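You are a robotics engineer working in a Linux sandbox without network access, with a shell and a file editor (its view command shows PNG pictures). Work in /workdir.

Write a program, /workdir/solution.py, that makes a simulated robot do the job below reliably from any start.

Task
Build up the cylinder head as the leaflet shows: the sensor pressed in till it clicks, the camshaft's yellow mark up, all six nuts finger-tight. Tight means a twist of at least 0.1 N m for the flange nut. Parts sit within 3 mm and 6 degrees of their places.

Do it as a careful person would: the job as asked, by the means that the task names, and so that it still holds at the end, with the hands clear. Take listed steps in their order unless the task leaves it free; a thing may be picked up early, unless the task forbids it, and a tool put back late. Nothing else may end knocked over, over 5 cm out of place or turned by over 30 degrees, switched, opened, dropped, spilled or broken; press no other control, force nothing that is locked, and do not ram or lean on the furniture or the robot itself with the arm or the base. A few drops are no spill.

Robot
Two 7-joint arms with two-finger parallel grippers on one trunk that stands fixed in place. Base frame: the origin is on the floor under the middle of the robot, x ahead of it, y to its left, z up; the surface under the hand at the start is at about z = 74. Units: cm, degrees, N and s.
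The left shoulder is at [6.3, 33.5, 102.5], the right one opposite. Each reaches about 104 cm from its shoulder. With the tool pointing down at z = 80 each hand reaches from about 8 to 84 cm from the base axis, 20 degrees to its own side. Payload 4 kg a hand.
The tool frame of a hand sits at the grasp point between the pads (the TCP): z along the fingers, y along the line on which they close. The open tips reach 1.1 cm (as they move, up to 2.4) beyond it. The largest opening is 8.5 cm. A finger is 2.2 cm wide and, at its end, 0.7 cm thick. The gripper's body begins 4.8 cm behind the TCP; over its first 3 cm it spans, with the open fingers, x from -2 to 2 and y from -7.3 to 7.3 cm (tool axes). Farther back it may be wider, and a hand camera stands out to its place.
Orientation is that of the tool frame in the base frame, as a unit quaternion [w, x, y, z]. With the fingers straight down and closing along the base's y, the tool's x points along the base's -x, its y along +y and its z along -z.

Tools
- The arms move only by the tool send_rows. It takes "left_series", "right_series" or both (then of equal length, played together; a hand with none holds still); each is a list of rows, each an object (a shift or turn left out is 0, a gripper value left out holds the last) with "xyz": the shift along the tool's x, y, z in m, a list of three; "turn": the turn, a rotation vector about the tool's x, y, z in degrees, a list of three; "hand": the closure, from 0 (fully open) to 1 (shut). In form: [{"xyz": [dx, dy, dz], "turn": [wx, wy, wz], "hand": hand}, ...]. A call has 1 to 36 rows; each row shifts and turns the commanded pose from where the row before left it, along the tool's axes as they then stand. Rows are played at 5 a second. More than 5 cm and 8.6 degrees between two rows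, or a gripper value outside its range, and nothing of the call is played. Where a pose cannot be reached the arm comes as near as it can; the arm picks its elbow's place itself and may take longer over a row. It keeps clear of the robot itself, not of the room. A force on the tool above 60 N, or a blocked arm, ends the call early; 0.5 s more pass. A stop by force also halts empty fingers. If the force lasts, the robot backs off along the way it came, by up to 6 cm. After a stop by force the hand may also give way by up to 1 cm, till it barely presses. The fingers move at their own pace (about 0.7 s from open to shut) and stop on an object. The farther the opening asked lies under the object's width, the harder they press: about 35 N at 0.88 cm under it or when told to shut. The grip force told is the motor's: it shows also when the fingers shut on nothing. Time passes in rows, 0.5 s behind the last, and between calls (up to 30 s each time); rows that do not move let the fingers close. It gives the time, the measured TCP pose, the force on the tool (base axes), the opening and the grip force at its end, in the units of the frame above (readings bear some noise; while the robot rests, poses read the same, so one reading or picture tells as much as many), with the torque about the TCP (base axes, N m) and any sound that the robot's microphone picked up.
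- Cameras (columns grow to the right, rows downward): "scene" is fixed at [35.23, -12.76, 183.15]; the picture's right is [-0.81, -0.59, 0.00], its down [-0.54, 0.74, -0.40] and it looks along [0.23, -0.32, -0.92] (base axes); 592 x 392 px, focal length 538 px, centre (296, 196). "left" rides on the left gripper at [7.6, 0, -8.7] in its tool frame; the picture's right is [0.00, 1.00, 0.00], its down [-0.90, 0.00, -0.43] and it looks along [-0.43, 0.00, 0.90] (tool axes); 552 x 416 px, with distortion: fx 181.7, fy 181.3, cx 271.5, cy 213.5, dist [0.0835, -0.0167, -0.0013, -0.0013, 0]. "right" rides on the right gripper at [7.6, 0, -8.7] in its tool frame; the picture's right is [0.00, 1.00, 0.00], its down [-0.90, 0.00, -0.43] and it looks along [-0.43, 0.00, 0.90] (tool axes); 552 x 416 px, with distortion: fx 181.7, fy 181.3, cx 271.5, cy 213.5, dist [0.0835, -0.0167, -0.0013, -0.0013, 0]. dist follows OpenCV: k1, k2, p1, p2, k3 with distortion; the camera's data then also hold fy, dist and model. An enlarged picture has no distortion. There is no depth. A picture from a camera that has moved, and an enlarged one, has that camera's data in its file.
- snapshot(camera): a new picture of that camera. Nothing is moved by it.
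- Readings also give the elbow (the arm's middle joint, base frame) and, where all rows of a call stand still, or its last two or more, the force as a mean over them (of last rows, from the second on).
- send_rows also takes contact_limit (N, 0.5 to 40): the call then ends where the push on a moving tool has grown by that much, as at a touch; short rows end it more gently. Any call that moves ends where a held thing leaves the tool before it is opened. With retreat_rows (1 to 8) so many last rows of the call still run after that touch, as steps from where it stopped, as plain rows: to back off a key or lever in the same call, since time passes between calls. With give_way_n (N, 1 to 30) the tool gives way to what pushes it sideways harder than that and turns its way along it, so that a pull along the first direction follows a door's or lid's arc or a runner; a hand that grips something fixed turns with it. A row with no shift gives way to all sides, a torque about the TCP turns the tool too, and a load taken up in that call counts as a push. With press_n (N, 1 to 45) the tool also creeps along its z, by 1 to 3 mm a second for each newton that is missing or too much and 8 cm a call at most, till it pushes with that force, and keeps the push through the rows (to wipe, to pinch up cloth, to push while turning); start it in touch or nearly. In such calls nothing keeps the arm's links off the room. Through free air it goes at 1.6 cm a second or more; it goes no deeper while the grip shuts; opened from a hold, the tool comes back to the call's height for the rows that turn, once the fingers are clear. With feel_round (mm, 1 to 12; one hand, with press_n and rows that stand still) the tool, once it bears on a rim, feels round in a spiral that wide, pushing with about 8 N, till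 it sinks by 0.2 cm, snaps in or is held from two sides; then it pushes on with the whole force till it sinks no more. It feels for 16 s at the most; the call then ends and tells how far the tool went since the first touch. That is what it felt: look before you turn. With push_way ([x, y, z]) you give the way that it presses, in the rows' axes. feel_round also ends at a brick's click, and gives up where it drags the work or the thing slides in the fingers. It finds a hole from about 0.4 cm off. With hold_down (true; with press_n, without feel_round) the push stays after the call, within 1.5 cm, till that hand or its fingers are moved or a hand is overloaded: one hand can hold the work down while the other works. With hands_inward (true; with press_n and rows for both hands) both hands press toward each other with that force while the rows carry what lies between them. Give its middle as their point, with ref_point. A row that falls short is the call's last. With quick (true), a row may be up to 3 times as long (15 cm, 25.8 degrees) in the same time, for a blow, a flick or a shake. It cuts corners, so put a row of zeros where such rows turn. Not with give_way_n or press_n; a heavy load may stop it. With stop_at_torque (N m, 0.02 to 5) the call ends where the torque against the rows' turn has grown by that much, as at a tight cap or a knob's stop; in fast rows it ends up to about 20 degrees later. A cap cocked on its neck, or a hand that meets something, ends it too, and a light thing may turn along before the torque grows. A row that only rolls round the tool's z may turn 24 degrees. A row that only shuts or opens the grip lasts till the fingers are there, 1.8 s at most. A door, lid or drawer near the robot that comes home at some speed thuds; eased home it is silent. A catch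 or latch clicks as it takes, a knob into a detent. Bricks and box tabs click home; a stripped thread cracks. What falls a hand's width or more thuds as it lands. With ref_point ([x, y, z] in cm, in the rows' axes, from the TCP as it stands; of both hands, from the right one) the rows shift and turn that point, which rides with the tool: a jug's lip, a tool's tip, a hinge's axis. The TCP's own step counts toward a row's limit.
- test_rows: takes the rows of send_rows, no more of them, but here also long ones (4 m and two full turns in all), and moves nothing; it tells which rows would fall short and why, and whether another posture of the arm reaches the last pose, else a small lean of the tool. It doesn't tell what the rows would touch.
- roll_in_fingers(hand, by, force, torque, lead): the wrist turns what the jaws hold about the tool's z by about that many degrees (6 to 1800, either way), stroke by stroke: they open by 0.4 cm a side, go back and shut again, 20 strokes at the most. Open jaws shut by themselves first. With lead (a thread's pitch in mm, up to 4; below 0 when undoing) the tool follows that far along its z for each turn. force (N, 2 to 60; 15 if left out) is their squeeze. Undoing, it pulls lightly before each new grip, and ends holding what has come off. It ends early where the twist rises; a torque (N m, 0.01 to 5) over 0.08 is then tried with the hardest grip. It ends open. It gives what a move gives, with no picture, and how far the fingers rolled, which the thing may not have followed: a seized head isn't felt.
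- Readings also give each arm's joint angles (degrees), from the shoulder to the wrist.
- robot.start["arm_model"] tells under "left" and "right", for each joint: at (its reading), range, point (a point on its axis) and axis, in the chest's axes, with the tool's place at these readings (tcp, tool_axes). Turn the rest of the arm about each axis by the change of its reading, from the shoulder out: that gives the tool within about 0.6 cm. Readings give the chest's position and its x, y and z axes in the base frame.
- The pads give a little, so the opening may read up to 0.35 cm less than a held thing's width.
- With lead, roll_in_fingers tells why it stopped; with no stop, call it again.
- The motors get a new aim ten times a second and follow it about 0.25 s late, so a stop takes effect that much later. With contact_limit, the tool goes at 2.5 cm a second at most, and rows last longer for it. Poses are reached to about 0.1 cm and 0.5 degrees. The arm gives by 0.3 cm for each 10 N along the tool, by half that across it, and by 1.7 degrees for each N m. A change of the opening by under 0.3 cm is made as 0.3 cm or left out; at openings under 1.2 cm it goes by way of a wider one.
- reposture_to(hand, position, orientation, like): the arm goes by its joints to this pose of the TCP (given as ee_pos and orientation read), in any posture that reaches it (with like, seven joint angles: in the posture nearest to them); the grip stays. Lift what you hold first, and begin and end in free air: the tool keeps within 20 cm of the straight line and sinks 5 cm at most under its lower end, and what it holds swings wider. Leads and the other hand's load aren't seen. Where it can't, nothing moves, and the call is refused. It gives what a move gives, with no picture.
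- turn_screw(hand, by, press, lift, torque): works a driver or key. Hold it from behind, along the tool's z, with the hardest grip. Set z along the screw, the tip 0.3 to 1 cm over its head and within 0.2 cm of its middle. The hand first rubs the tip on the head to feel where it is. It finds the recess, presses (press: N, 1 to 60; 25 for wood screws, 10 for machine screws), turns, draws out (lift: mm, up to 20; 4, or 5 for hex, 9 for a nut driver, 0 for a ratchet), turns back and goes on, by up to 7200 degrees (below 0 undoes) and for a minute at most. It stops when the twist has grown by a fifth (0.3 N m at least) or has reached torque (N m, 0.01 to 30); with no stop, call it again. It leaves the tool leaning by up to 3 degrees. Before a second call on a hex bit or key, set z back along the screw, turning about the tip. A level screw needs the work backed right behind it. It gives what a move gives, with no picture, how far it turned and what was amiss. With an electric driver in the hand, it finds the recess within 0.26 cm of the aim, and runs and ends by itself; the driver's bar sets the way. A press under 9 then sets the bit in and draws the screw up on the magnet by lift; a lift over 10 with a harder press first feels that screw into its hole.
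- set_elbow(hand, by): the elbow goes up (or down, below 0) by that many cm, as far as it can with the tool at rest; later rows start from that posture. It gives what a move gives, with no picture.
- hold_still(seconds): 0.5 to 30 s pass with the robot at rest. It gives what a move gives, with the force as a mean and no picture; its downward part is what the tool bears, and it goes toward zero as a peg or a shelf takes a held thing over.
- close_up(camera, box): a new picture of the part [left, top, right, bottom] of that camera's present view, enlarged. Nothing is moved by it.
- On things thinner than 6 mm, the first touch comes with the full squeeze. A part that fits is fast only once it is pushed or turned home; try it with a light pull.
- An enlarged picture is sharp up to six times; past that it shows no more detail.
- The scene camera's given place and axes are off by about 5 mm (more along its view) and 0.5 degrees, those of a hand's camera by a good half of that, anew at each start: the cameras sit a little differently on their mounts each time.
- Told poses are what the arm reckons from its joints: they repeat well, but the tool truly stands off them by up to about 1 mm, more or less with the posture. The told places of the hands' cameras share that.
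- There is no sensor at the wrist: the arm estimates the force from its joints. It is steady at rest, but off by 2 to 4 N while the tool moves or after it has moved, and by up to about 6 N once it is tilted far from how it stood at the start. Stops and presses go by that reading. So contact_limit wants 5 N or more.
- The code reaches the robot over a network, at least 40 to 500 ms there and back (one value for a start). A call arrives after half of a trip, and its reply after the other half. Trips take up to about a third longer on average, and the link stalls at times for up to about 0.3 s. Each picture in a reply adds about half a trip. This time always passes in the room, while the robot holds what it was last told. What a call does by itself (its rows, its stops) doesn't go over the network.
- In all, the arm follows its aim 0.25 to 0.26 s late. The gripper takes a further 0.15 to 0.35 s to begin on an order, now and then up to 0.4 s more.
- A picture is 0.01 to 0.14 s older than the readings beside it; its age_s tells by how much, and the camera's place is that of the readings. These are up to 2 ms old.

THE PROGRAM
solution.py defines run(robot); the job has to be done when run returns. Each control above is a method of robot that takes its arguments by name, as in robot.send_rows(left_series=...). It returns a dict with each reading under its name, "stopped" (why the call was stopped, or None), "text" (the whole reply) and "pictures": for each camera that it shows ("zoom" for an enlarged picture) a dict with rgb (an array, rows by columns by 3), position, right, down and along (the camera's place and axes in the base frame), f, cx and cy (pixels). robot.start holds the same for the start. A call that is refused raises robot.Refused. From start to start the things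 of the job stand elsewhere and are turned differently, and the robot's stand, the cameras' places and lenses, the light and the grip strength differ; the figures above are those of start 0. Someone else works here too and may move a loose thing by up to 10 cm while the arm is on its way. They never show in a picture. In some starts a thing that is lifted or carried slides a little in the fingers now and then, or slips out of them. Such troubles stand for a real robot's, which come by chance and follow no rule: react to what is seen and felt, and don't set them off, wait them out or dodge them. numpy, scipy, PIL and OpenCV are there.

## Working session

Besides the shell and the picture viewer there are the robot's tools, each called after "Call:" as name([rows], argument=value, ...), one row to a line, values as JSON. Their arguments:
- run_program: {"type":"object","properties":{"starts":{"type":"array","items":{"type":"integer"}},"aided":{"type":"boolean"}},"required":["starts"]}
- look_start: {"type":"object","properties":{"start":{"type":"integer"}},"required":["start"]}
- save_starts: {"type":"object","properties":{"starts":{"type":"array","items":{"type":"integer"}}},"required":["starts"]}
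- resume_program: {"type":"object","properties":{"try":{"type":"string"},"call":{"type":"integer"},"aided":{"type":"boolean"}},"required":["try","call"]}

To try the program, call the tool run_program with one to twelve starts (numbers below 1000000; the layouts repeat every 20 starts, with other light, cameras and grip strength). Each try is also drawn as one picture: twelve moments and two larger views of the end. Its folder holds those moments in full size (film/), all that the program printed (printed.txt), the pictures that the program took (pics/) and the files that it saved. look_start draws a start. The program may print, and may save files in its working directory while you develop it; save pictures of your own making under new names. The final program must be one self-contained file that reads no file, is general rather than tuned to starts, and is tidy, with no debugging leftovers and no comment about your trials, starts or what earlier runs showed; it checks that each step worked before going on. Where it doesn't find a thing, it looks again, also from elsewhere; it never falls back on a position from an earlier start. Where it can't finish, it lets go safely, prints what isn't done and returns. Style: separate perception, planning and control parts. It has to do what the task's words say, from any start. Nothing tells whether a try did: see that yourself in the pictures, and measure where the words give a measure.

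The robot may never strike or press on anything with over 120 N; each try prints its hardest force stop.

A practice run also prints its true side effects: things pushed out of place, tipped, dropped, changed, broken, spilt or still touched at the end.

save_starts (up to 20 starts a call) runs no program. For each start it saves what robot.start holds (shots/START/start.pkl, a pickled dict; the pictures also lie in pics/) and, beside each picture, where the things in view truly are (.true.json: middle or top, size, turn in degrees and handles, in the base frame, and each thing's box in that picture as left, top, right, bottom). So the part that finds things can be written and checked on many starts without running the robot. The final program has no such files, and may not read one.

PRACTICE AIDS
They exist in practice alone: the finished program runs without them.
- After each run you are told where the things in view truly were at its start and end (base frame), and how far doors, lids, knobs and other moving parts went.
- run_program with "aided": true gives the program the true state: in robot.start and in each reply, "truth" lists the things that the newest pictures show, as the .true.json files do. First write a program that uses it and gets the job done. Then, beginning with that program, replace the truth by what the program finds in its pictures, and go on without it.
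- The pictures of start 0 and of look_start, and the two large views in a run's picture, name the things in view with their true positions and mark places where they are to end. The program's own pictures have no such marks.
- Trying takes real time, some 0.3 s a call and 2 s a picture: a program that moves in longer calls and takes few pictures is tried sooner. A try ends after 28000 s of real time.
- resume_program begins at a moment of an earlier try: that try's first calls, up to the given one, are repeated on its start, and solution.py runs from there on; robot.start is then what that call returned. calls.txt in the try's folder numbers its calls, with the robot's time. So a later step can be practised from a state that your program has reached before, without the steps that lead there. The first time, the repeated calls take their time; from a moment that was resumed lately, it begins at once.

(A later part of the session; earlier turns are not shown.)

View /workdir/runs/016_start10/film.png

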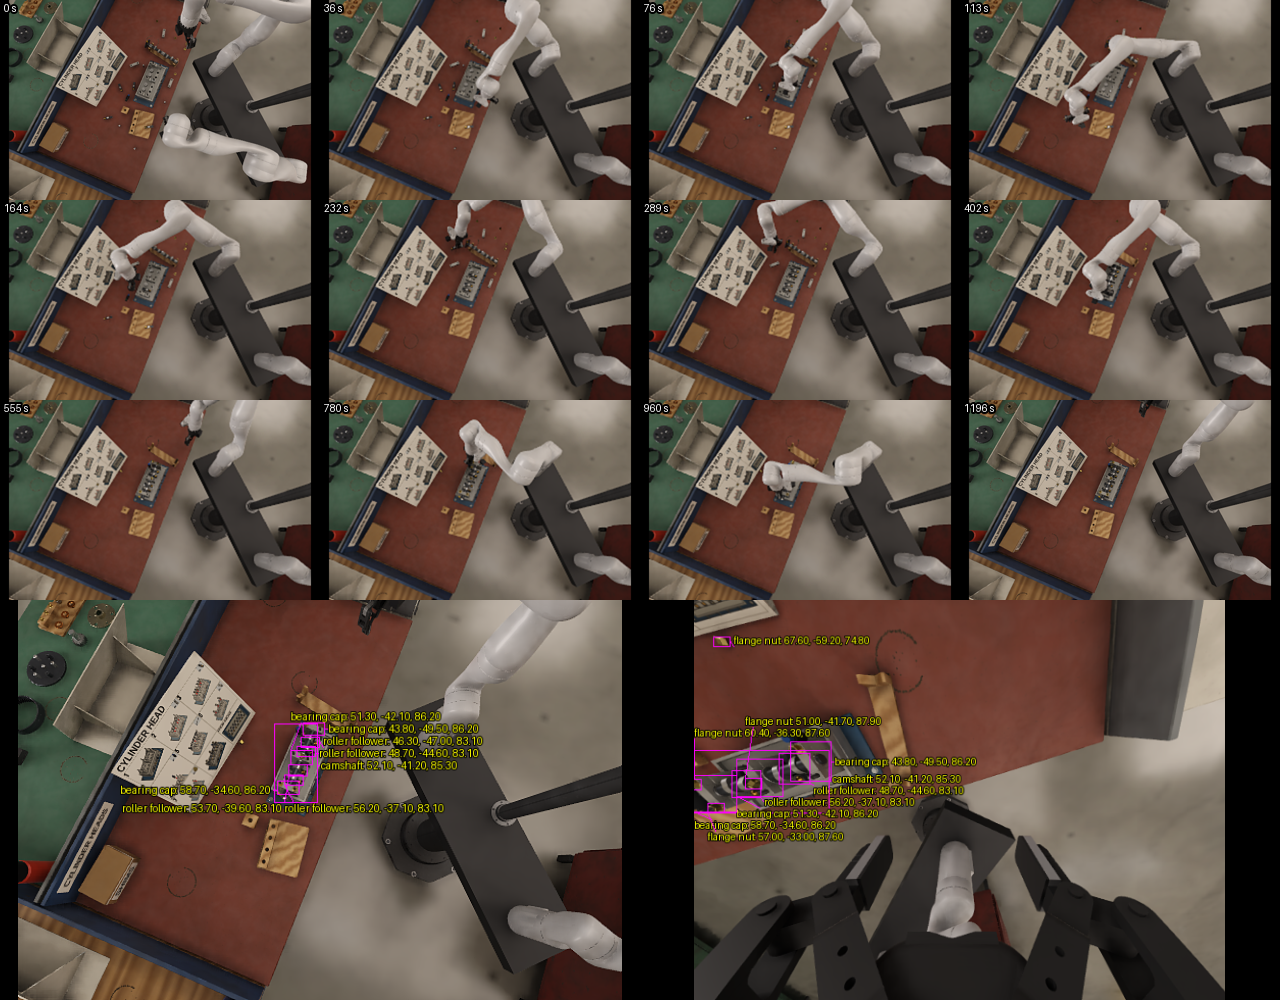

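```bash
cd /workdir; wc -l src/*.py; ls; ls runs
```

```text
   99 src/00_geometry.py
  420 src/10_models.py
   89 src/15_kinds.py
  312 src/20_pictures.py
  293 src/25_scene.py
   29 src/27_checks.py
   89 src/30_reach.py
  250 src/33_holds.py
   65 src/35_routes.py
   91 src/40_arm.py
  271 src/50_job.py
 2008 total
__pycache__
build.sh
bund.pkl
bund.py
dev0.py
dv.py
exp_arm.py
fing.pkl
fitdev.py
fitfing.py
fithead.py
fithead2.py
fitparts.py
fp2.py
gmm.py
grid.py
head_p.pkl
heads.pkl
hook.py
lab.py
leaf.py
lib.py
mont.py
pfit.py
pics
runs
shots
solution.py
src
start0
t1.py
t2.py
t3.py
t4.py
tr.py
tri.py
v
002_start0
003_start3
004_start3
005_start3
006_start3
007_start3
008_start3
009_start3
010_start3
011_start3
012_start3
013_start0
013_start16
013_start3
013_start4
014_start3
015_start20
015_start24
015_start26
015_start27
015_start32
015_start36
015_start37
015_start38
016_start0
016_start10
```

```bash
cd /workdir; cat src/00_geometry.py src/10_models.py src/15_kinds.py
```

```text
"""Builds up a cylinder head: lash adjusters, roller followers, sensor, camshaft, caps, nuts.

Units are cm, degrees, N and s. Poses are 4 x 4 matrices.
The file has five parts: geometry, models, perception, planning and control.
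"""
from dataclasses import dataclass, field
from functools import cached_property, lru_cache

import cv2
import numpy as np
from scipy import fft
from scipy.spatial.transform import Rotation

# ======================================================================================
# Geometry
# ======================================================================================

X, Y, Z = np.eye(3)


def unit(v):
    v = np.asarray(v, float)
    return v / (np.linalg.norm(v, axis=-1, keepdims=True) + 1e-12)


def pose_of(rotation=np.eye(3), position=(0, 0, 0)):
    pose = np.eye(4)
    pose[:3, :3], pose[:3, 3] = rotation, position
    return pose


def shift(x=0.0, y=0.0, z=0.0):
    return pose_of(position=(x, y, z))


def turn(axis, angle):
    return pose_of(cv2.Rodrigues(unit(axis) * np.radians(angle))[0])


def nudge(step):
    """The pose made of a shift step[:3] and a rotation vector step[3:]."""
    return pose_of(cv2.Rodrigues(np.radians(np.asarray(step[3:], float)))[0], step[:3])


def inverse(pose):
    back = pose[:3, :3].T
    return pose_of(back, -back @ pose[:3, 3])


def carry(pose, points):
    return np.asarray(points, float) @ pose[:3, :3].T + pose[:3, 3]


def moved(pose, offset):
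    """The pose shifted by an offset that is given in the outer frame."""
    return pose_of(pose[:3, :3], pose[:3, 3] + offset)


def step_between(a, b):
    """Shift and rotation vector that lead from pose a to pose b, in a's axes."""
    change = inverse(a) @ b
    return np.r_[change[:3, 3], Rotation.from_matrix(change[:3, :3]).as_rotvec(degrees=True)]


def gap_between(a, b):
    """Distance and angle between two poses."""
    step = step_between(a, b)
    return np.linalg.norm(step[:3]), np.linalg.norm(step[3:])


def angle_between(a, b):
    return np.degrees(np.arccos(np.clip(np.sum(unit(a) * unit(b), -1), -1, 1)))


def angle_about(axis, a, b):
    """The signed angle from a to b, seen along the axis."""
    a, b = a - axis * (a @ axis), b - axis * (b @ axis)
    return np.degrees(np.arctan2(np.linalg.det([a, b, axis]), a @ b))


def aligning(a, b):
    """The smallest rotation that turns direction a into direction b."""
    axis = np.cross(a, b)
    if np.linalg.norm(axis) < 1e-9:
        axis = np.cross(a, X if abs(unit(a)[0]) < 0.9 else Y)
    return turn(axis, angle_between(a, b))


def wrapped(angle, period=360.0):
    return (angle + period / 2) % period - period / 2


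def heading(direction):
    return np.degrees(np.arctan2(direction[1], direction[0]))


def pointing_down(position, yaw):
    """The tool pose with the fingers straight down and the camera on the side of yaw."""
    return moved(turn(Z, yaw) @ turn(X, 180), position)


# ======================================================================================
# Models: the shapes of the parts, the fixtures and the gripper
# ======================================================================================
#
# A body is a set of convex prisms and an outline. Each row of an outline is one sample of
# an edge: its point (3), its tangent (3), the radius of the cylinder whose flank it stands
# for (0 for a sharp edge) and how deep it lies sunk in a hole.

MATERIALS = ("bench", "wood", "plate", "alloy", "steel", "dark", "brass", "blue", "paper")
ROUND = 12
NO_EDGES = np.zeros((0, 8))


def lifted(flat, height, axis):
    """Points of a cross-section, put at a height along one of the axes."""
    flat = np.atleast_2d(np.asarray(flat, float))
    return np.roll(np.c_[np.full(len(flat), float(height)), flat], axis, axis=1)


def polygon(corners, radius, centre=(0, 0), arc=None):
    angles = np.radians(np.linspace(*(arc or (0, 360)), corners, endpoint=bool(arc)))
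    return centre + radius * np.c_[np.cos(angles), np.sin(angles)]


def line(a, b, flank=0.0):
    a, b = np.asarray(a, float), np.asarray(b, float)
    count = int(np.ceil(7 * np.linalg.norm(b - a) ** 0.6))
    along = (np.arange(count)[:, None] + 0.5) / count
    return np.c_[a + along * (b - a), np.tile([*unit(b - a), flank, 0.0], (count, 1))]


def path(*points):
    return np.vstack([line(a, b) for a, b in zip(points, points[1:])])


def loop(section, height, axis=2):
    points = lifted(section, height, axis)
    return path(*points, points[0])


def ring(radius, height, axis=2, centre=(0, 0), arc=(0, 360), sunk=0.0):
    count = int(np.ceil(30 * radius ** 0.6 * (arc[1] - arc[0]) / 360))
    angles = np.radians(arc[0] + (arc[1] - arc[0]) * (np.arange(count) + 0.5) / count)
    spokes = np.c_[np.cos(angles), np.sin(angles)]
    return np.c_[lifted(centre + radius * spokes, height, axis),
                 lifted(spokes[:, ::-1] * [-1, 1], 0, axis), np.tile([0.0, sunk], (count, 1))]


@dataclass
class Body:
    corners: np.ndarray     # prisms x 2 ROUND x 3
    planes: np.ndarray      # prisms x (ROUND + 2) x 4; inside, normal . point + offset < 0
    materials: np.ndarray
    outline: np.ndarray

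    def at(self, pose):
        outline = self.outline.copy()
        outline[:, :3] = carry(pose, outline[:, :3])
        outline[:, 3:6] = outline[:, 3:6] @ pose[:3, :3].T
        return Body(carry(pose, self.corners), self.planes @ inverse(pose), self.materials, outline)

    def with_edges(self, *edges):
        return Body(self.corners, self.planes, self.materials, np.vstack([self.outline, *edges]))

    def plain(self):
        """The same prisms without an outline."""
        return Body(self.corners, self.planes, self.materials, NO_EDGES)

    def only(self, chosen):
        return Body(self.corners[chosen], self.planes[chosen], self.materials[chosen], NO_EDGES)

    @property
    def points(self):
        return self.corners.reshape(-1, 3)

    def skin(self, spacing):
        """Points that cover the prisms' surfaces."""
        points = []
        for corners in self.corners:
            low, high = corners[:ROUND], corners[ROUND:]
            rim = np.vstack([np.linspace(a, b, int(np.ceil(np.linalg.norm(b - a) / spacing)), False)
                             for a, b in zip(low, np.roll(low, -1, 0))])
            rise = high[0] - low[0]
            points += [rim + part * rise for part in
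                       np.linspace(0, 1, int(np.ceil(np.linalg.norm(rise) / spacing / 2)) + 1)]
            inner = (rim[::2] + rim.mean(0)) / 2
            points += [inner, inner + rise]
        points = np.vstack(points)
        return points[np.sort(np.unique(np.round(points / spacing * 3), return_index=True, axis=0)[1])]

    def contains(self, points, margin):
        """Whether each point lies in one of the prisms, or within the margin of one."""
        heights = np.float32(points) @ np.float32(self.planes[..., :3].reshape(-1, 3).T)
        heights = heights.reshape(*heights.shape[:-1], *self.planes.shape[:2]) + np.float32(self.planes[..., 3])
        return heights.max(-1).min(-1) < margin

    def crossings(self, starts, directions, shrink=0.0):
        """How far along each ray it enters and leaves each prism (rays x prisms)."""
        flat = self.planes.reshape(-1, 4).astype(np.float32)
        shape = (-1, *self.planes.shape[:2])
        height = (np.float32(starts) @ flat[:, :3].T + flat[:, 3] + shrink).reshape(shape)
        rate = (np.float32(directions) @ flat[:, :3].T).reshape(shape)
        reach = -height / np.where(np.abs(rate) < 1e-6, np.float32(1e-6), rate)
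        enters = rate <= -1e-6
        return np.where(enters, reach, -np.inf).max(2), np.where(enters, np.inf, reach).min(2)


def join(*bodies):
    return Body(*(np.concatenate([getattr(body, name) for body in bodies])
                  for name in ("corners", "planes", "materials", "outline")))


def prism(material, section, low, high, axis=2):
    """A convex cross-section, drawn out along one of the axes."""
    section = np.asarray(section, float)
    sides = np.roll(section, -1, 0) - section
    normals = unit(sides[:, ::-1] * [1, -1])
    normals *= np.sign(np.sum(normals * (section - section.mean(0)), 1))[:, None]
    order = np.minimum(np.arange(ROUND), len(section) - 1)
    walls = np.c_[lifted(normals, 0, axis), -np.sum(normals * section, 1)][order]
    planes = np.vstack([walls, [*np.eye(3)[axis], -high], [*-np.eye(3)[axis], low]])
    ends = lifted(section, low, axis), lifted(section, high, axis)
    outline = np.vstack([loop(section, low, axis), loop(section, high, axis), *map(line, *ends)])
    return Body(np.vstack([end[order] for end in ends])[None], planes[None],
                np.array([MATERIALS.index(material)]), outline)


def rectangle(a, b):
    return [(a[0], b[0]), (a[1], b[0]), (a[1], b[1]), (a[0], b[1])]


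def box(material, x, y, z):
    return prism(material, rectangle(x, y), *z)


def cylinder(material, radius, low, high, axis=2, centre=(0, 0)):
    ends = lifted(centre, low, axis)[0], lifted(centre, high, axis)[0]
    return prism(material, polygon(ROUND, radius, centre), low, high, axis).plain().with_edges(
        ring(radius, low, axis, centre), ring(radius, high, axis, centre),
        line(*ends, radius), line(*ends, -radius))


def bar(material, a, b, radius, across):
    """A link with blunt ends from a to b in the y-z plane."""
    along = unit(np.subtract(b, a)) * radius
    side = along[::-1] * [1, -1]
    section = [a + side, b + side, b + along + side / 2, b + along - side / 2,
               b - side, a - side, a - along - side / 2, a - along + side / 2]
    return prism(material, section, -across, across, 0).plain()


def socket(radius, top, centre=(0, 0)):
    """The dark mouth of a hole."""
    return cylinder("dark", radius, top - 0.01, top, centre=centre).plain().with_edges(
        ring(radius, top, centre=centre))


def both(half):
    return -half, half


# --- The head. Its x runs along the camshaft, its y to the back; z is zero on the bench.

VALVE_X = (-7.0, -3.5, 3.5, 7.0)
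TOWER_X = (-10.5, 0.0, 10.5)
BORE_Y, STUD_Y = -2.2, 2.4
BOSS = (8.8, 4.6)
PLATE_TOP, DECK, RAIL_TOP, BOSS_TOP, CAM_AXIS, STUD_TOP = 0.8, 6.2, 7.2, 8.4, 11.3, 14.25
REST_AXIS = 4.1


def head_body():
    pieces = [box("plate", both(15.9), both(7.2), (0, PLATE_TOP)),
              box("alloy", both(12.4), both(6.0), (PLATE_TOP, DECK)).plain(),
              box("alloy", both(9.35), (-3.2, -1.2), (DECK, RAIL_TOP)),
              cylinder("alloy", 1.0, DECK, BOSS_TOP, centre=BOSS)]
    edges = [loop(rectangle(both(12.4), both(6.0)), 7.0), ring(0.72, BOSS_TOP, centre=BOSS),
             loop(rectangle(both(11.8), both(5.4)), 7.0)]
    for side in (-1, 1):
        pieces += [box("alloy", both(12.4), sorted((5.4 * side, 6.0 * side)), (DECK, 7.0)).plain(),
                   box("alloy", sorted((11.8 * side, 12.4 * side)), both(6.0), (DECK, 7.0)).plain()]
        pieces += [cylinder("alloy", 0.8, PLATE_TOP, 1.5, centre=(x, 5.8 * side)).plain()
                   for x in both(14.3)]
    for x in (-7.9, -2.6, 2.6, 7.9):
        pieces.append(cylinder("dark", 0.4, -7.3, -6.0, 1, (3.45, x)).plain())
    for x in VALVE_X:
        valve = (x, -BORE_Y)
        pieces += [cylinder("dark", 1.15, DECK, 7.7, centre=valve).plain(),
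                   cylinder("alloy", 1.25, 7.7, 7.9, centre=valve).plain(),
                   cylinder("alloy", 0.3, 7.9, 8.55, centre=valve).plain()]
        edges += [ring(1.25, 7.9, centre=valve), ring(0.3, 8.55, centre=valve),
                  ring(0.74, RAIL_TOP, centre=(x, BORE_Y)),
                  ring(0.62, RAIL_TOP - 0.2, centre=(x, BORE_Y), sunk=0.4)]
    for x in TOWER_X:
        faces = (x - 0.9, x + 0.9)
        pieces.append(box("alloy", faces, both(3.27), (DECK, CAM_AXIS - 1.225)).plain())
        edges += [ring(1.225, face, 0, (0, CAM_AXIS), arc=(180, 360)) for face in faces]
        for side in (-1, 1):
            post = sorted((1.225 * side, 3.27 * side))
            pieces += [box("alloy", faces, post, (CAM_AXIS - 1.225, CAM_AXIS)).plain(),
                       cylinder("dark", 0.4, CAM_AXIS, STUD_TOP, centre=(x, STUD_Y * side))]
            edges += [loop(rectangle(faces, post), CAM_AXIS)]
            edges += [line((face, 3.27 * side, DECK), (face, 3.27 * side, CAM_AXIS)) for face in faces]
    return join(*pieces).with_edges(*edges)


def rest_body():
    pieces = [box("wood", both(11.75), both(2.6), (0, 0.65))]
    for x in (-10.5, 10.5):
        for side in (-1, 1):
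            jaw = np.array([(0, 0.65), (2.6, 0.65), (2.6, 4.4), (2.0, 4.4), (0, 2.4)]) * (side, 1)
            pieces.append(prism("wood", jaw, x - 0.7, x + 0.7, 0).plain().with_edges(
                *(path(*lifted(jaw[1:], face, 0)) for face in (x - 0.7, x + 0.7)),
                *map(line, lifted(jaw[2:4], x - 0.7, 0), lifted(jaw[2:4], x + 0.7, 0))))
    return join(*pieces)


def tray_body():
    return join(box("wood", both(8.5), both(7.0), (0, 0.85)), box("wood", both(8.0), (3.3, 6.3), (0.85, 2.2)),
                *(socket(0.655, 2.2, (x, 4.8)) for x in (-6, -2, 2, 6)))


def block_body():
    return join(box("wood", both(2.2), both(2.2), (0, 2.1)), socket(0.76, 2.1))


def leaflet_body():
    return box("paper", both(21.0), (0, 0.4), (0.7, 30.4)).at(turn(X, -30))


# --- The parts, each upright as it sits in the head.

def adjuster_body():
    return join(cylinder("steel", 0.6, 0.1, 1.18), cylinder("dark", 0.6, 1.18, 1.475).plain(),
                cylinder("steel", 0.6, 1.475, 2.9), cylinder("steel", 0.45, 2.9, 3.41),
                cylinder("steel", 0.29, 3.41, 3.6).plain()).with_edges(ring(0.29, 3.6))


def follower_body():
    cheek = [(-1.32, 0), (2.93, 0), (2.93, 0.79), (0.88, 1.37), (-1.32, 1.37)]
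    pieces = [box("dark", both(0.7), (-2.93, -1.32), (0, 0.88)).plain(),
              box("dark", both(0.5), (1.2, 2.85), (0.3, 0.72)).plain(),
              cylinder("alloy", 0.84, -0.46, 0.46, 0, (0, 0.885)),
              cylinder("brass", 0.6, 0.88, 1.2, centre=(0, -2.15)).plain(),
              cylinder("brass", 0.38, 1.2, 1.45, centre=(0, -2.15)).plain()]
    edges = [ring(0.6, 1.0, centre=(0, -2.15)), line((-0.5, 1.2, 0.72), (0.5, 1.2, 0.72))]
    edges += [line((-0.7, y, z), (0.7, y, z)) for y, z in ((-2.93, 0), (-2.93, 0.88), (2.9, 0.75))]
    for side in (-1, 1):
        pieces.append(prism("dark", cheek, *sorted((0.5 * side, 0.7 * side)), 0).plain())
        edges += [loop([(-2.93, 0), *cheek[1:], (-1.32, 0.88), (-2.93, 0.88)], 0.7 * side, 0),
                  path(*lifted(cheek[2:], 0.5 * side, 0)), ring(0.3, 0.7 * side, 0, (0, 0.885))]
    return join(*pieces).with_edges(*edges)


def sensor_body():
    return join(cylinder("dark", 0.69, -1.45, 0), cylinder("dark", 0.936, 0, 2.48),
                cylinder("blue", 0.643, 2.48, 3.56), cylinder("dark", 0.555, -1.62, -1.45).plain()
                ).with_edges(ring(0.555, -1.62), ring(0.69, -0.56), ring(0.69, -0.77))


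LOBE_BASE, LOBE_NOSE, LOBE_THROW, LOBE_HALF_WIDTH = 1.295, 0.975, 0.91, 0.555
LOBE_ANGLES = (29, 145, 170, 5)


def lobe_body(x):
    """A cam whose nose points along y."""
    flank = np.degrees(np.arccos((LOBE_BASE - LOBE_NOSE) / LOBE_THROW))
    arcs = ((LOBE_NOSE, (LOBE_THROW, 0), both(flank)), (LOBE_BASE, (0, 0), (flank, 360 - flank)))
    section = np.vstack([polygon(count, radius, centre, arc) for count, (radius, centre, arc) in zip((4, 8), arcs)])
    faces = x - LOBE_HALF_WIDTH, x + LOBE_HALF_WIDTH
    edges = [line(*lifted(section[ends], face, 0)) for face in faces for ends in ([3, 4], [-1, 0])]
    for radius, centre, arc in arcs:
        edges += [ring(radius, face, 0, centre, arc) for face in faces]
        edges += [line((faces[0], *centre), (faces[1], *centre), side) for side in both(radius)]
    return prism("alloy", section, *faces, 0).plain().with_edges(*edges)


def camshaft_body():
    pieces = [cylinder("dark", 3.15, -13.85, -13.44, 0).plain(),
              cylinder("alloy", 0.9, -14.4, -13.85, 0).plain(),
              box("brass", (-14.02, -13.42), both(0.41), (1.7, 3.28))]
    bands = [(x - 0.98, x + 0.98, 1.2) for x in TOWER_X] + [(-1.39, -1.17, 1.55), (1.17, 1.39, 1.55)]
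    pieces += [cylinder("alloy", radius, low, high, 0) for low, high, radius in bands]
    pieces += [lobe_body(x).at(turn(X, angle)) for x, angle in zip(VALVE_X, LOBE_ANGLES)]
    ends = [-13.44, 11.96, *np.ravel(np.array(bands)[:, :2]), *np.add.outer(VALVE_X, both(LOBE_HALF_WIDTH)).flat]
    pieces += [cylinder("dark", 0.94, low, high, 0) for low, high in np.sort(ends).reshape(-1, 2) if high - low > 0.3]
    return join(*pieces)


def cap_body():
    pieces = [box("alloy", both(0.9), span, (low, 1.8)).plain()
              for span, low in (((-3.3, -1.1), 0), (both(1.1), 1.1), ((1.1, 3.3), 0))]
    edges = [loop(rectangle(both(0.9), both(3.3)), 1.8)]
    for side in (-1, 1):
        foot = lifted([(-0.9, 1.225 * side), (-0.9, 3.3 * side), (0.9, 3.3 * side), (0.9, 1.225 * side)], 0, 2)
        edges += [path(*foot, foot[0]), *(line(corner, corner + 1.8 * Z) for corner in foot[1:3]),
                  ring(1.225, 0.9 * side, 0, arc=(0, 180), sunk=0.3),
                  *(ring(0.46, z, centre=(0, STUD_Y * side)) for z in (0, 1.8))]
    return join(*pieces).with_edges(*edges)


def nut_body():
    return join(cylinder("brass", 0.85, 0, 0.135), prism("brass", polygon(6, 0.75), 0.135, 1.1)
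                ).with_edges(*(ring(0.43, z) for z in (0, 1.1)))


# --- The gripper, in the tool frame.

FULL_OPENING = 8.52
PAD_LENGTH, PAD_HALF_WIDTH = 3.75, 1.1
CAMERA_MOUNT = shift(7.66, 0, -8.7) @ turn(Y, -25.48) @ turn(Z, 90)


def fingertip(opening):
    """How far the fingertips reach beyond the TCP."""
    return np.sqrt(5.73 ** 2 - (opening / 2 - 0.55) ** 2) - 3.275


def fingers(opening):
    half, tip = opening / 2, fingertip(opening)
    knuckle = np.array([half + 2.5, tip - 5.05])
    driver = np.array([5.7, -6.55]) + np.array([0.5, -2.15]) * opening / FULL_OPENING
    finger = join(
        box("dark", both(PAD_HALF_WIDTH), (half, half + 0.7), (tip - PAD_LENGTH, tip)),
        prism("dark", [(half + 0.7, tip - 0.65), (half + 1.3, tip - 0.95),
                       (half + 1.4, tip - 4.4), (half + 0.7, tip - 4.4)], -0.7, 0.7, 0),
        bar("dark", np.array([half + 0.75, tip - 4.4]), knuckle, 0.6, 1.4),
        bar("dark", knuckle, driver, 0.6, 1.4),
        bar("dark", driver, np.array([3.05, -9.0]), 0.6, 1.4),
        bar("dark", np.array([1.3, -7.7]), np.array([half + 0.75, tip - 4.4]), 0.6, 1.9))
    return join(finger, finger.at(turn(Z, 180)))


PALM = join(box("dark", both(1.1), both(1.55), (-5.7, -4.8)), box("dark", both(2.0), both(2.6), (-7.3, -5.65)))
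WRIST = join(box("dark", both(3.0), both(3.8), (-10.0, -7.3)), cylinder("dark", 3.9, -14.0, -10.0),
             box("dark", (-5.4, -2.9), both(1.5), (-11.9, -8.3)),
             box("dark", (3.0, 9.8), both(1.3), (-11.5, -8.3)),
             box("dark", (0, 8.0), both(4.7), (-16.7, -13.8)), cylinder("dark", 4.4, -24.0, -14.0),
             cylinder("dark", 6.0, -37.0, -24.0))


def gripper_marks():
    """The edges of the wide open gripper that its own camera sees."""
    half = np.vstack([
        line((1.1, 4.929, -2.5), (1.1, 4.929, 0.5)), line((1.1, 4.415, -2.5), (1.1, 4.415, 0.5)),
        line((1.1, 4.48, 0.785), (1.1, 4.86, 0.785)), line((1.1, 4.48, -2.631), (1.1, 4.86, -2.631)),
        line((-1.1, 4.272, -2.4), (-1.1, 4.272, 0.5)), line((-0.7, 4.272, 1.126), (0.7, 4.272, 1.126)),
        path((1.052, 0, -5.062), (1.052, 0.786, -4.851), (1.052, 1.533, -4.851), (1.052, 1.533, -5.1)),
        ring(0.117, 1.716, 0, (3.07, -5.671))])
    return PALM.only([]).with_edges(half, half * [1, -1, 1, 1, -1, 1, 1, 1])


class Relief:
    """The heights of the tops of things, on a level grid whose corner is the frame."""

    def __init__(self, frame, cell, heights):
        self.frame, self.cell, self.heights = frame, cell, heights
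        self.to_cells = np.float32(inverse(frame)[:2] / cell)
        self.widenings = {}

    def cells(self, points):
        return np.float32(points) @ self.to_cells[:, :3].T + self.to_cells[:, 3]

    def points(self, cells):
        return carry(self.frame, lifted(np.multiply(cells, self.cell), 0, 2))

    def raised_by(self, *bodies):
        heights = self.heights.copy()
        for body in bodies:
            cells = self.cells(body.corners)
            lows = np.maximum(np.int32(cells.min(1)), 0)
            highs = np.minimum(np.int32(cells.max(1)) + 2, heights.shape[::-1])
            for index in np.flatnonzero(np.all(highs > lows, 1)):
                area = tuple(slice(low, high) for low, high in zip(lows[index], highs[index]))[::-1]
                starts = self.points(np.mgrid[area][::-1].reshape(2, -1).T) * [1, 1, 0]
                enter, leave = body.only([index]).crossings(starts, [Z], -0.03)
                tops = np.where(leave > enter, leave - 0.03, 0).reshape(heights[area].shape)
                heights[area] = np.maximum(heights[area], tops)
        return Relief(self.frame, self.cell, heights)

    def hollowed(self, body):
        """The relief without what reaches up into the body from below."""
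        covered = Relief(self.frame, self.cell, 0 * self.heights).raised_by(body).heights > 0
        return Relief(self.frame, self.cell, np.minimum(
            self.heights, np.where(covered, body.points[:, 2].min(), np.inf), dtype=np.float32))

    def around(self, point, half):
        """The square part that reaches that far from the point."""
        corner, size = np.round(self.cells(point) - half / self.cell), int(2 * half / self.cell)
        heights = cv2.warpAffine(self.heights, np.c_[np.eye(2), -corner], (size, size),
                                 flags=cv2.INTER_NEAREST, borderMode=cv2.BORDER_REPLICATE)
        return Relief(self.frame @ shift(*corner * self.cell), self.cell, heights)

    def coarser(self, factor):
        heights = cv2.dilate(self.heights, np.ones((factor | 1,) * 2, np.uint8))
        return Relief(self.frame, self.cell * factor, heights[::factor, ::factor].copy())

    def widened(self, margin):
        if margin not in self.widenings:
            change = cv2.dilate if margin > 0 else cv2.erode
            self.widenings[margin] = Relief(self.frame, self.cell, change(self.heights, disc(abs(margin) / self.cell)))
        return self.widenings[margin]

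    def clearance(self, poses, points):
        """For each pose, how far the lowest of the points that it carries stays above the tops."""
        points = np.float32(np.c_[points, np.ones(len(points))].T)
        least = [np.zeros(0)]
        for start in range(0, len(poses), 200):
            some = np.float32(poses[start:start + 200])
            columns, rows = ((axis @ some) @ points for axis in self.to_cells)
            tops = cv2.remap(self.heights, columns, rows, cv2.INTER_NEAREST, borderMode=cv2.BORDER_REPLICATE)
            least.append((some[:, 2] @ points - tops).min(1))
        return np.concatenate(least)


def disc(radius):
    size = 2 * int(round(radius)) + 1
    return cv2.getStructuringElement(cv2.MORPH_ELLIPSE, (size, size))


# --- What the program knows about each kind of thing.

@dataclass
class Pinch:
    """Two opposite faces of a part. The frame lies midway, with its y across them."""
    frame: np.ndarray
    width: float
    half: tuple             # how far the faces reach along the frame's x and z
    whole: bool = False     # whether the pads have to cover all of them


def lobe_pinches():
    """The ways to hold the camshaft by the cam that lies nearest to its centre of mass."""
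    pinches = []
    for spin in np.arange(-90, 90, 7.5):
        _, nose, rise = turn(X, LOBE_ANGLES[1] - spin)[:3, 1] * LOBE_THROW
        low, high = min(-LOBE_BASE, nose - LOBE_NOSE), max(LOBE_BASE, nose + LOBE_NOSE)
        frame = shift(VALVE_X[1]) @ turn(X, spin) @ shift(0, (low + high) / 2, rise / 2)
        pinches.append(Pinch(frame, high - low, (LOBE_HALF_WIDTH, abs(rise) / 2), True))
    return pinches


@dataclass(eq=False)
class Kind:
    name: str
    body: Body
    middle: tuple           # centre of mass
    turns: int              # into how many equal steps a turn about its z leaves it alike
    rests: list             # the ways in which it can lie on a flat top, each with its like turns
    pinches: list = field(default_factory=list)

    @cached_property
    def skin(self):
        return self.body.skin(0.5)

    @cached_property
    def radius(self):
        return np.linalg.norm(self.skin - self.middle, axis=1).max()

    def laid(self, rest, yaw, spot):
        """Its pose when it lies in that way, with its middle over the spot."""
        pose = turn(Z, yaw) @ rest @ shift(*-np.array(self.middle))
        return moved(pose, np.add(spot, [0, 0, -carry(pose, self.body.points)[:, 2].min()]))


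UPRIGHT, OVERTURNED, ON_SIDE = np.eye(4), turn(Y, 180), turn(Y, 90)
ANY_TURN = 16

ADJUSTER = Kind("lash adjuster", adjuster_body(), (0, 0, 1.7), ANY_TURN,
                [(UPRIGHT, ANY_TURN), (ON_SIDE, 1)], [Pinch(shift(z=1.5), 1.2, (0, 1.35))])
FOLLOWER = Kind("roller follower", follower_body(), (0, -0.1, 0.65), 1,
                [(UPRIGHT, 1), (ON_SIDE, 1), (turn(Y, -90), 1), (OVERTURNED @ turn(X, -7), 1)],
                [Pinch(shift(z=0.6) @ turn(Z, 90), 1.4, (2.9, 0.6)), Pinch(shift(z=0.4), 5.86, (0.7, 0.4))])
SENSOR = Kind("sensor", sensor_body(), (0, 0, 1.0), ANY_TURN,
              [(UPRIGHT, ANY_TURN), (ON_SIDE, 1)], [Pinch(shift(z=1.25), 1.87, (0, 1.2))])
CAMSHAFT = Kind("camshaft", camshaft_body(), (-2.5, 0, 0), 1, [(UPRIGHT, 1)], lobe_pinches())
CAP = Kind("bearing cap", cap_body(), (0, 0, 1.0), 2, [(UPRIGHT, 2), (ON_SIDE, 1), (OVERTURNED, 2)],
           [Pinch(shift(z=0.9) @ turn(Z, 90), 1.8, (3.3, 0.9)), Pinch(shift(z=0.9), 6.6, (0.9, 0.9))])
NUT = Kind("flange nut", nut_body(), (0, 0, 0.5), 6, [(UPRIGHT, 6), (OVERTURNED, 6), (turn(X, -101), 1)],
           [Pinch(shift(z=0.65), 1.3, (0.35, 0.45))])
SMALL_KINDS = (ADJUSTER, FOLLOWER, SENSOR, CAP, NUT)

HEAD = Kind("cylinder head", head_body(), (0, 0, 0), 1, [(UPRIGHT, 1)])
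LEAFLET = Kind("leaflet", leaflet_body(), (0, 0, 0), 1, [(UPRIGHT, 1)])
TRAY = Kind("tray", tray_body(), (0, 0, 0), 1, [(UPRIGHT, 1)])
REST = Kind("camshaft rest", rest_body(), (0, 0, 0), 2, [(UPRIGHT, 2)])
BLOCK = Kind("block", block_body(), (0, 0, 0), 4, [(UPRIGHT, 4)])
WOODEN_KINDS = (TRAY, REST, BLOCK)


@dataclass(eq=False)
class Thing:
    kind: Kind
    pose: np.ndarray
    support: float = 1.0    # the share of its outline that the last picture bore out

    @property
    def body(self):
        return self.kind.body.at(self.pose)

    @property
    def middle(self):
        return carry(self.pose, self.kind.middle)

    @property
    def skin(self):
        return carry(self.pose, self.kind.skin)
```

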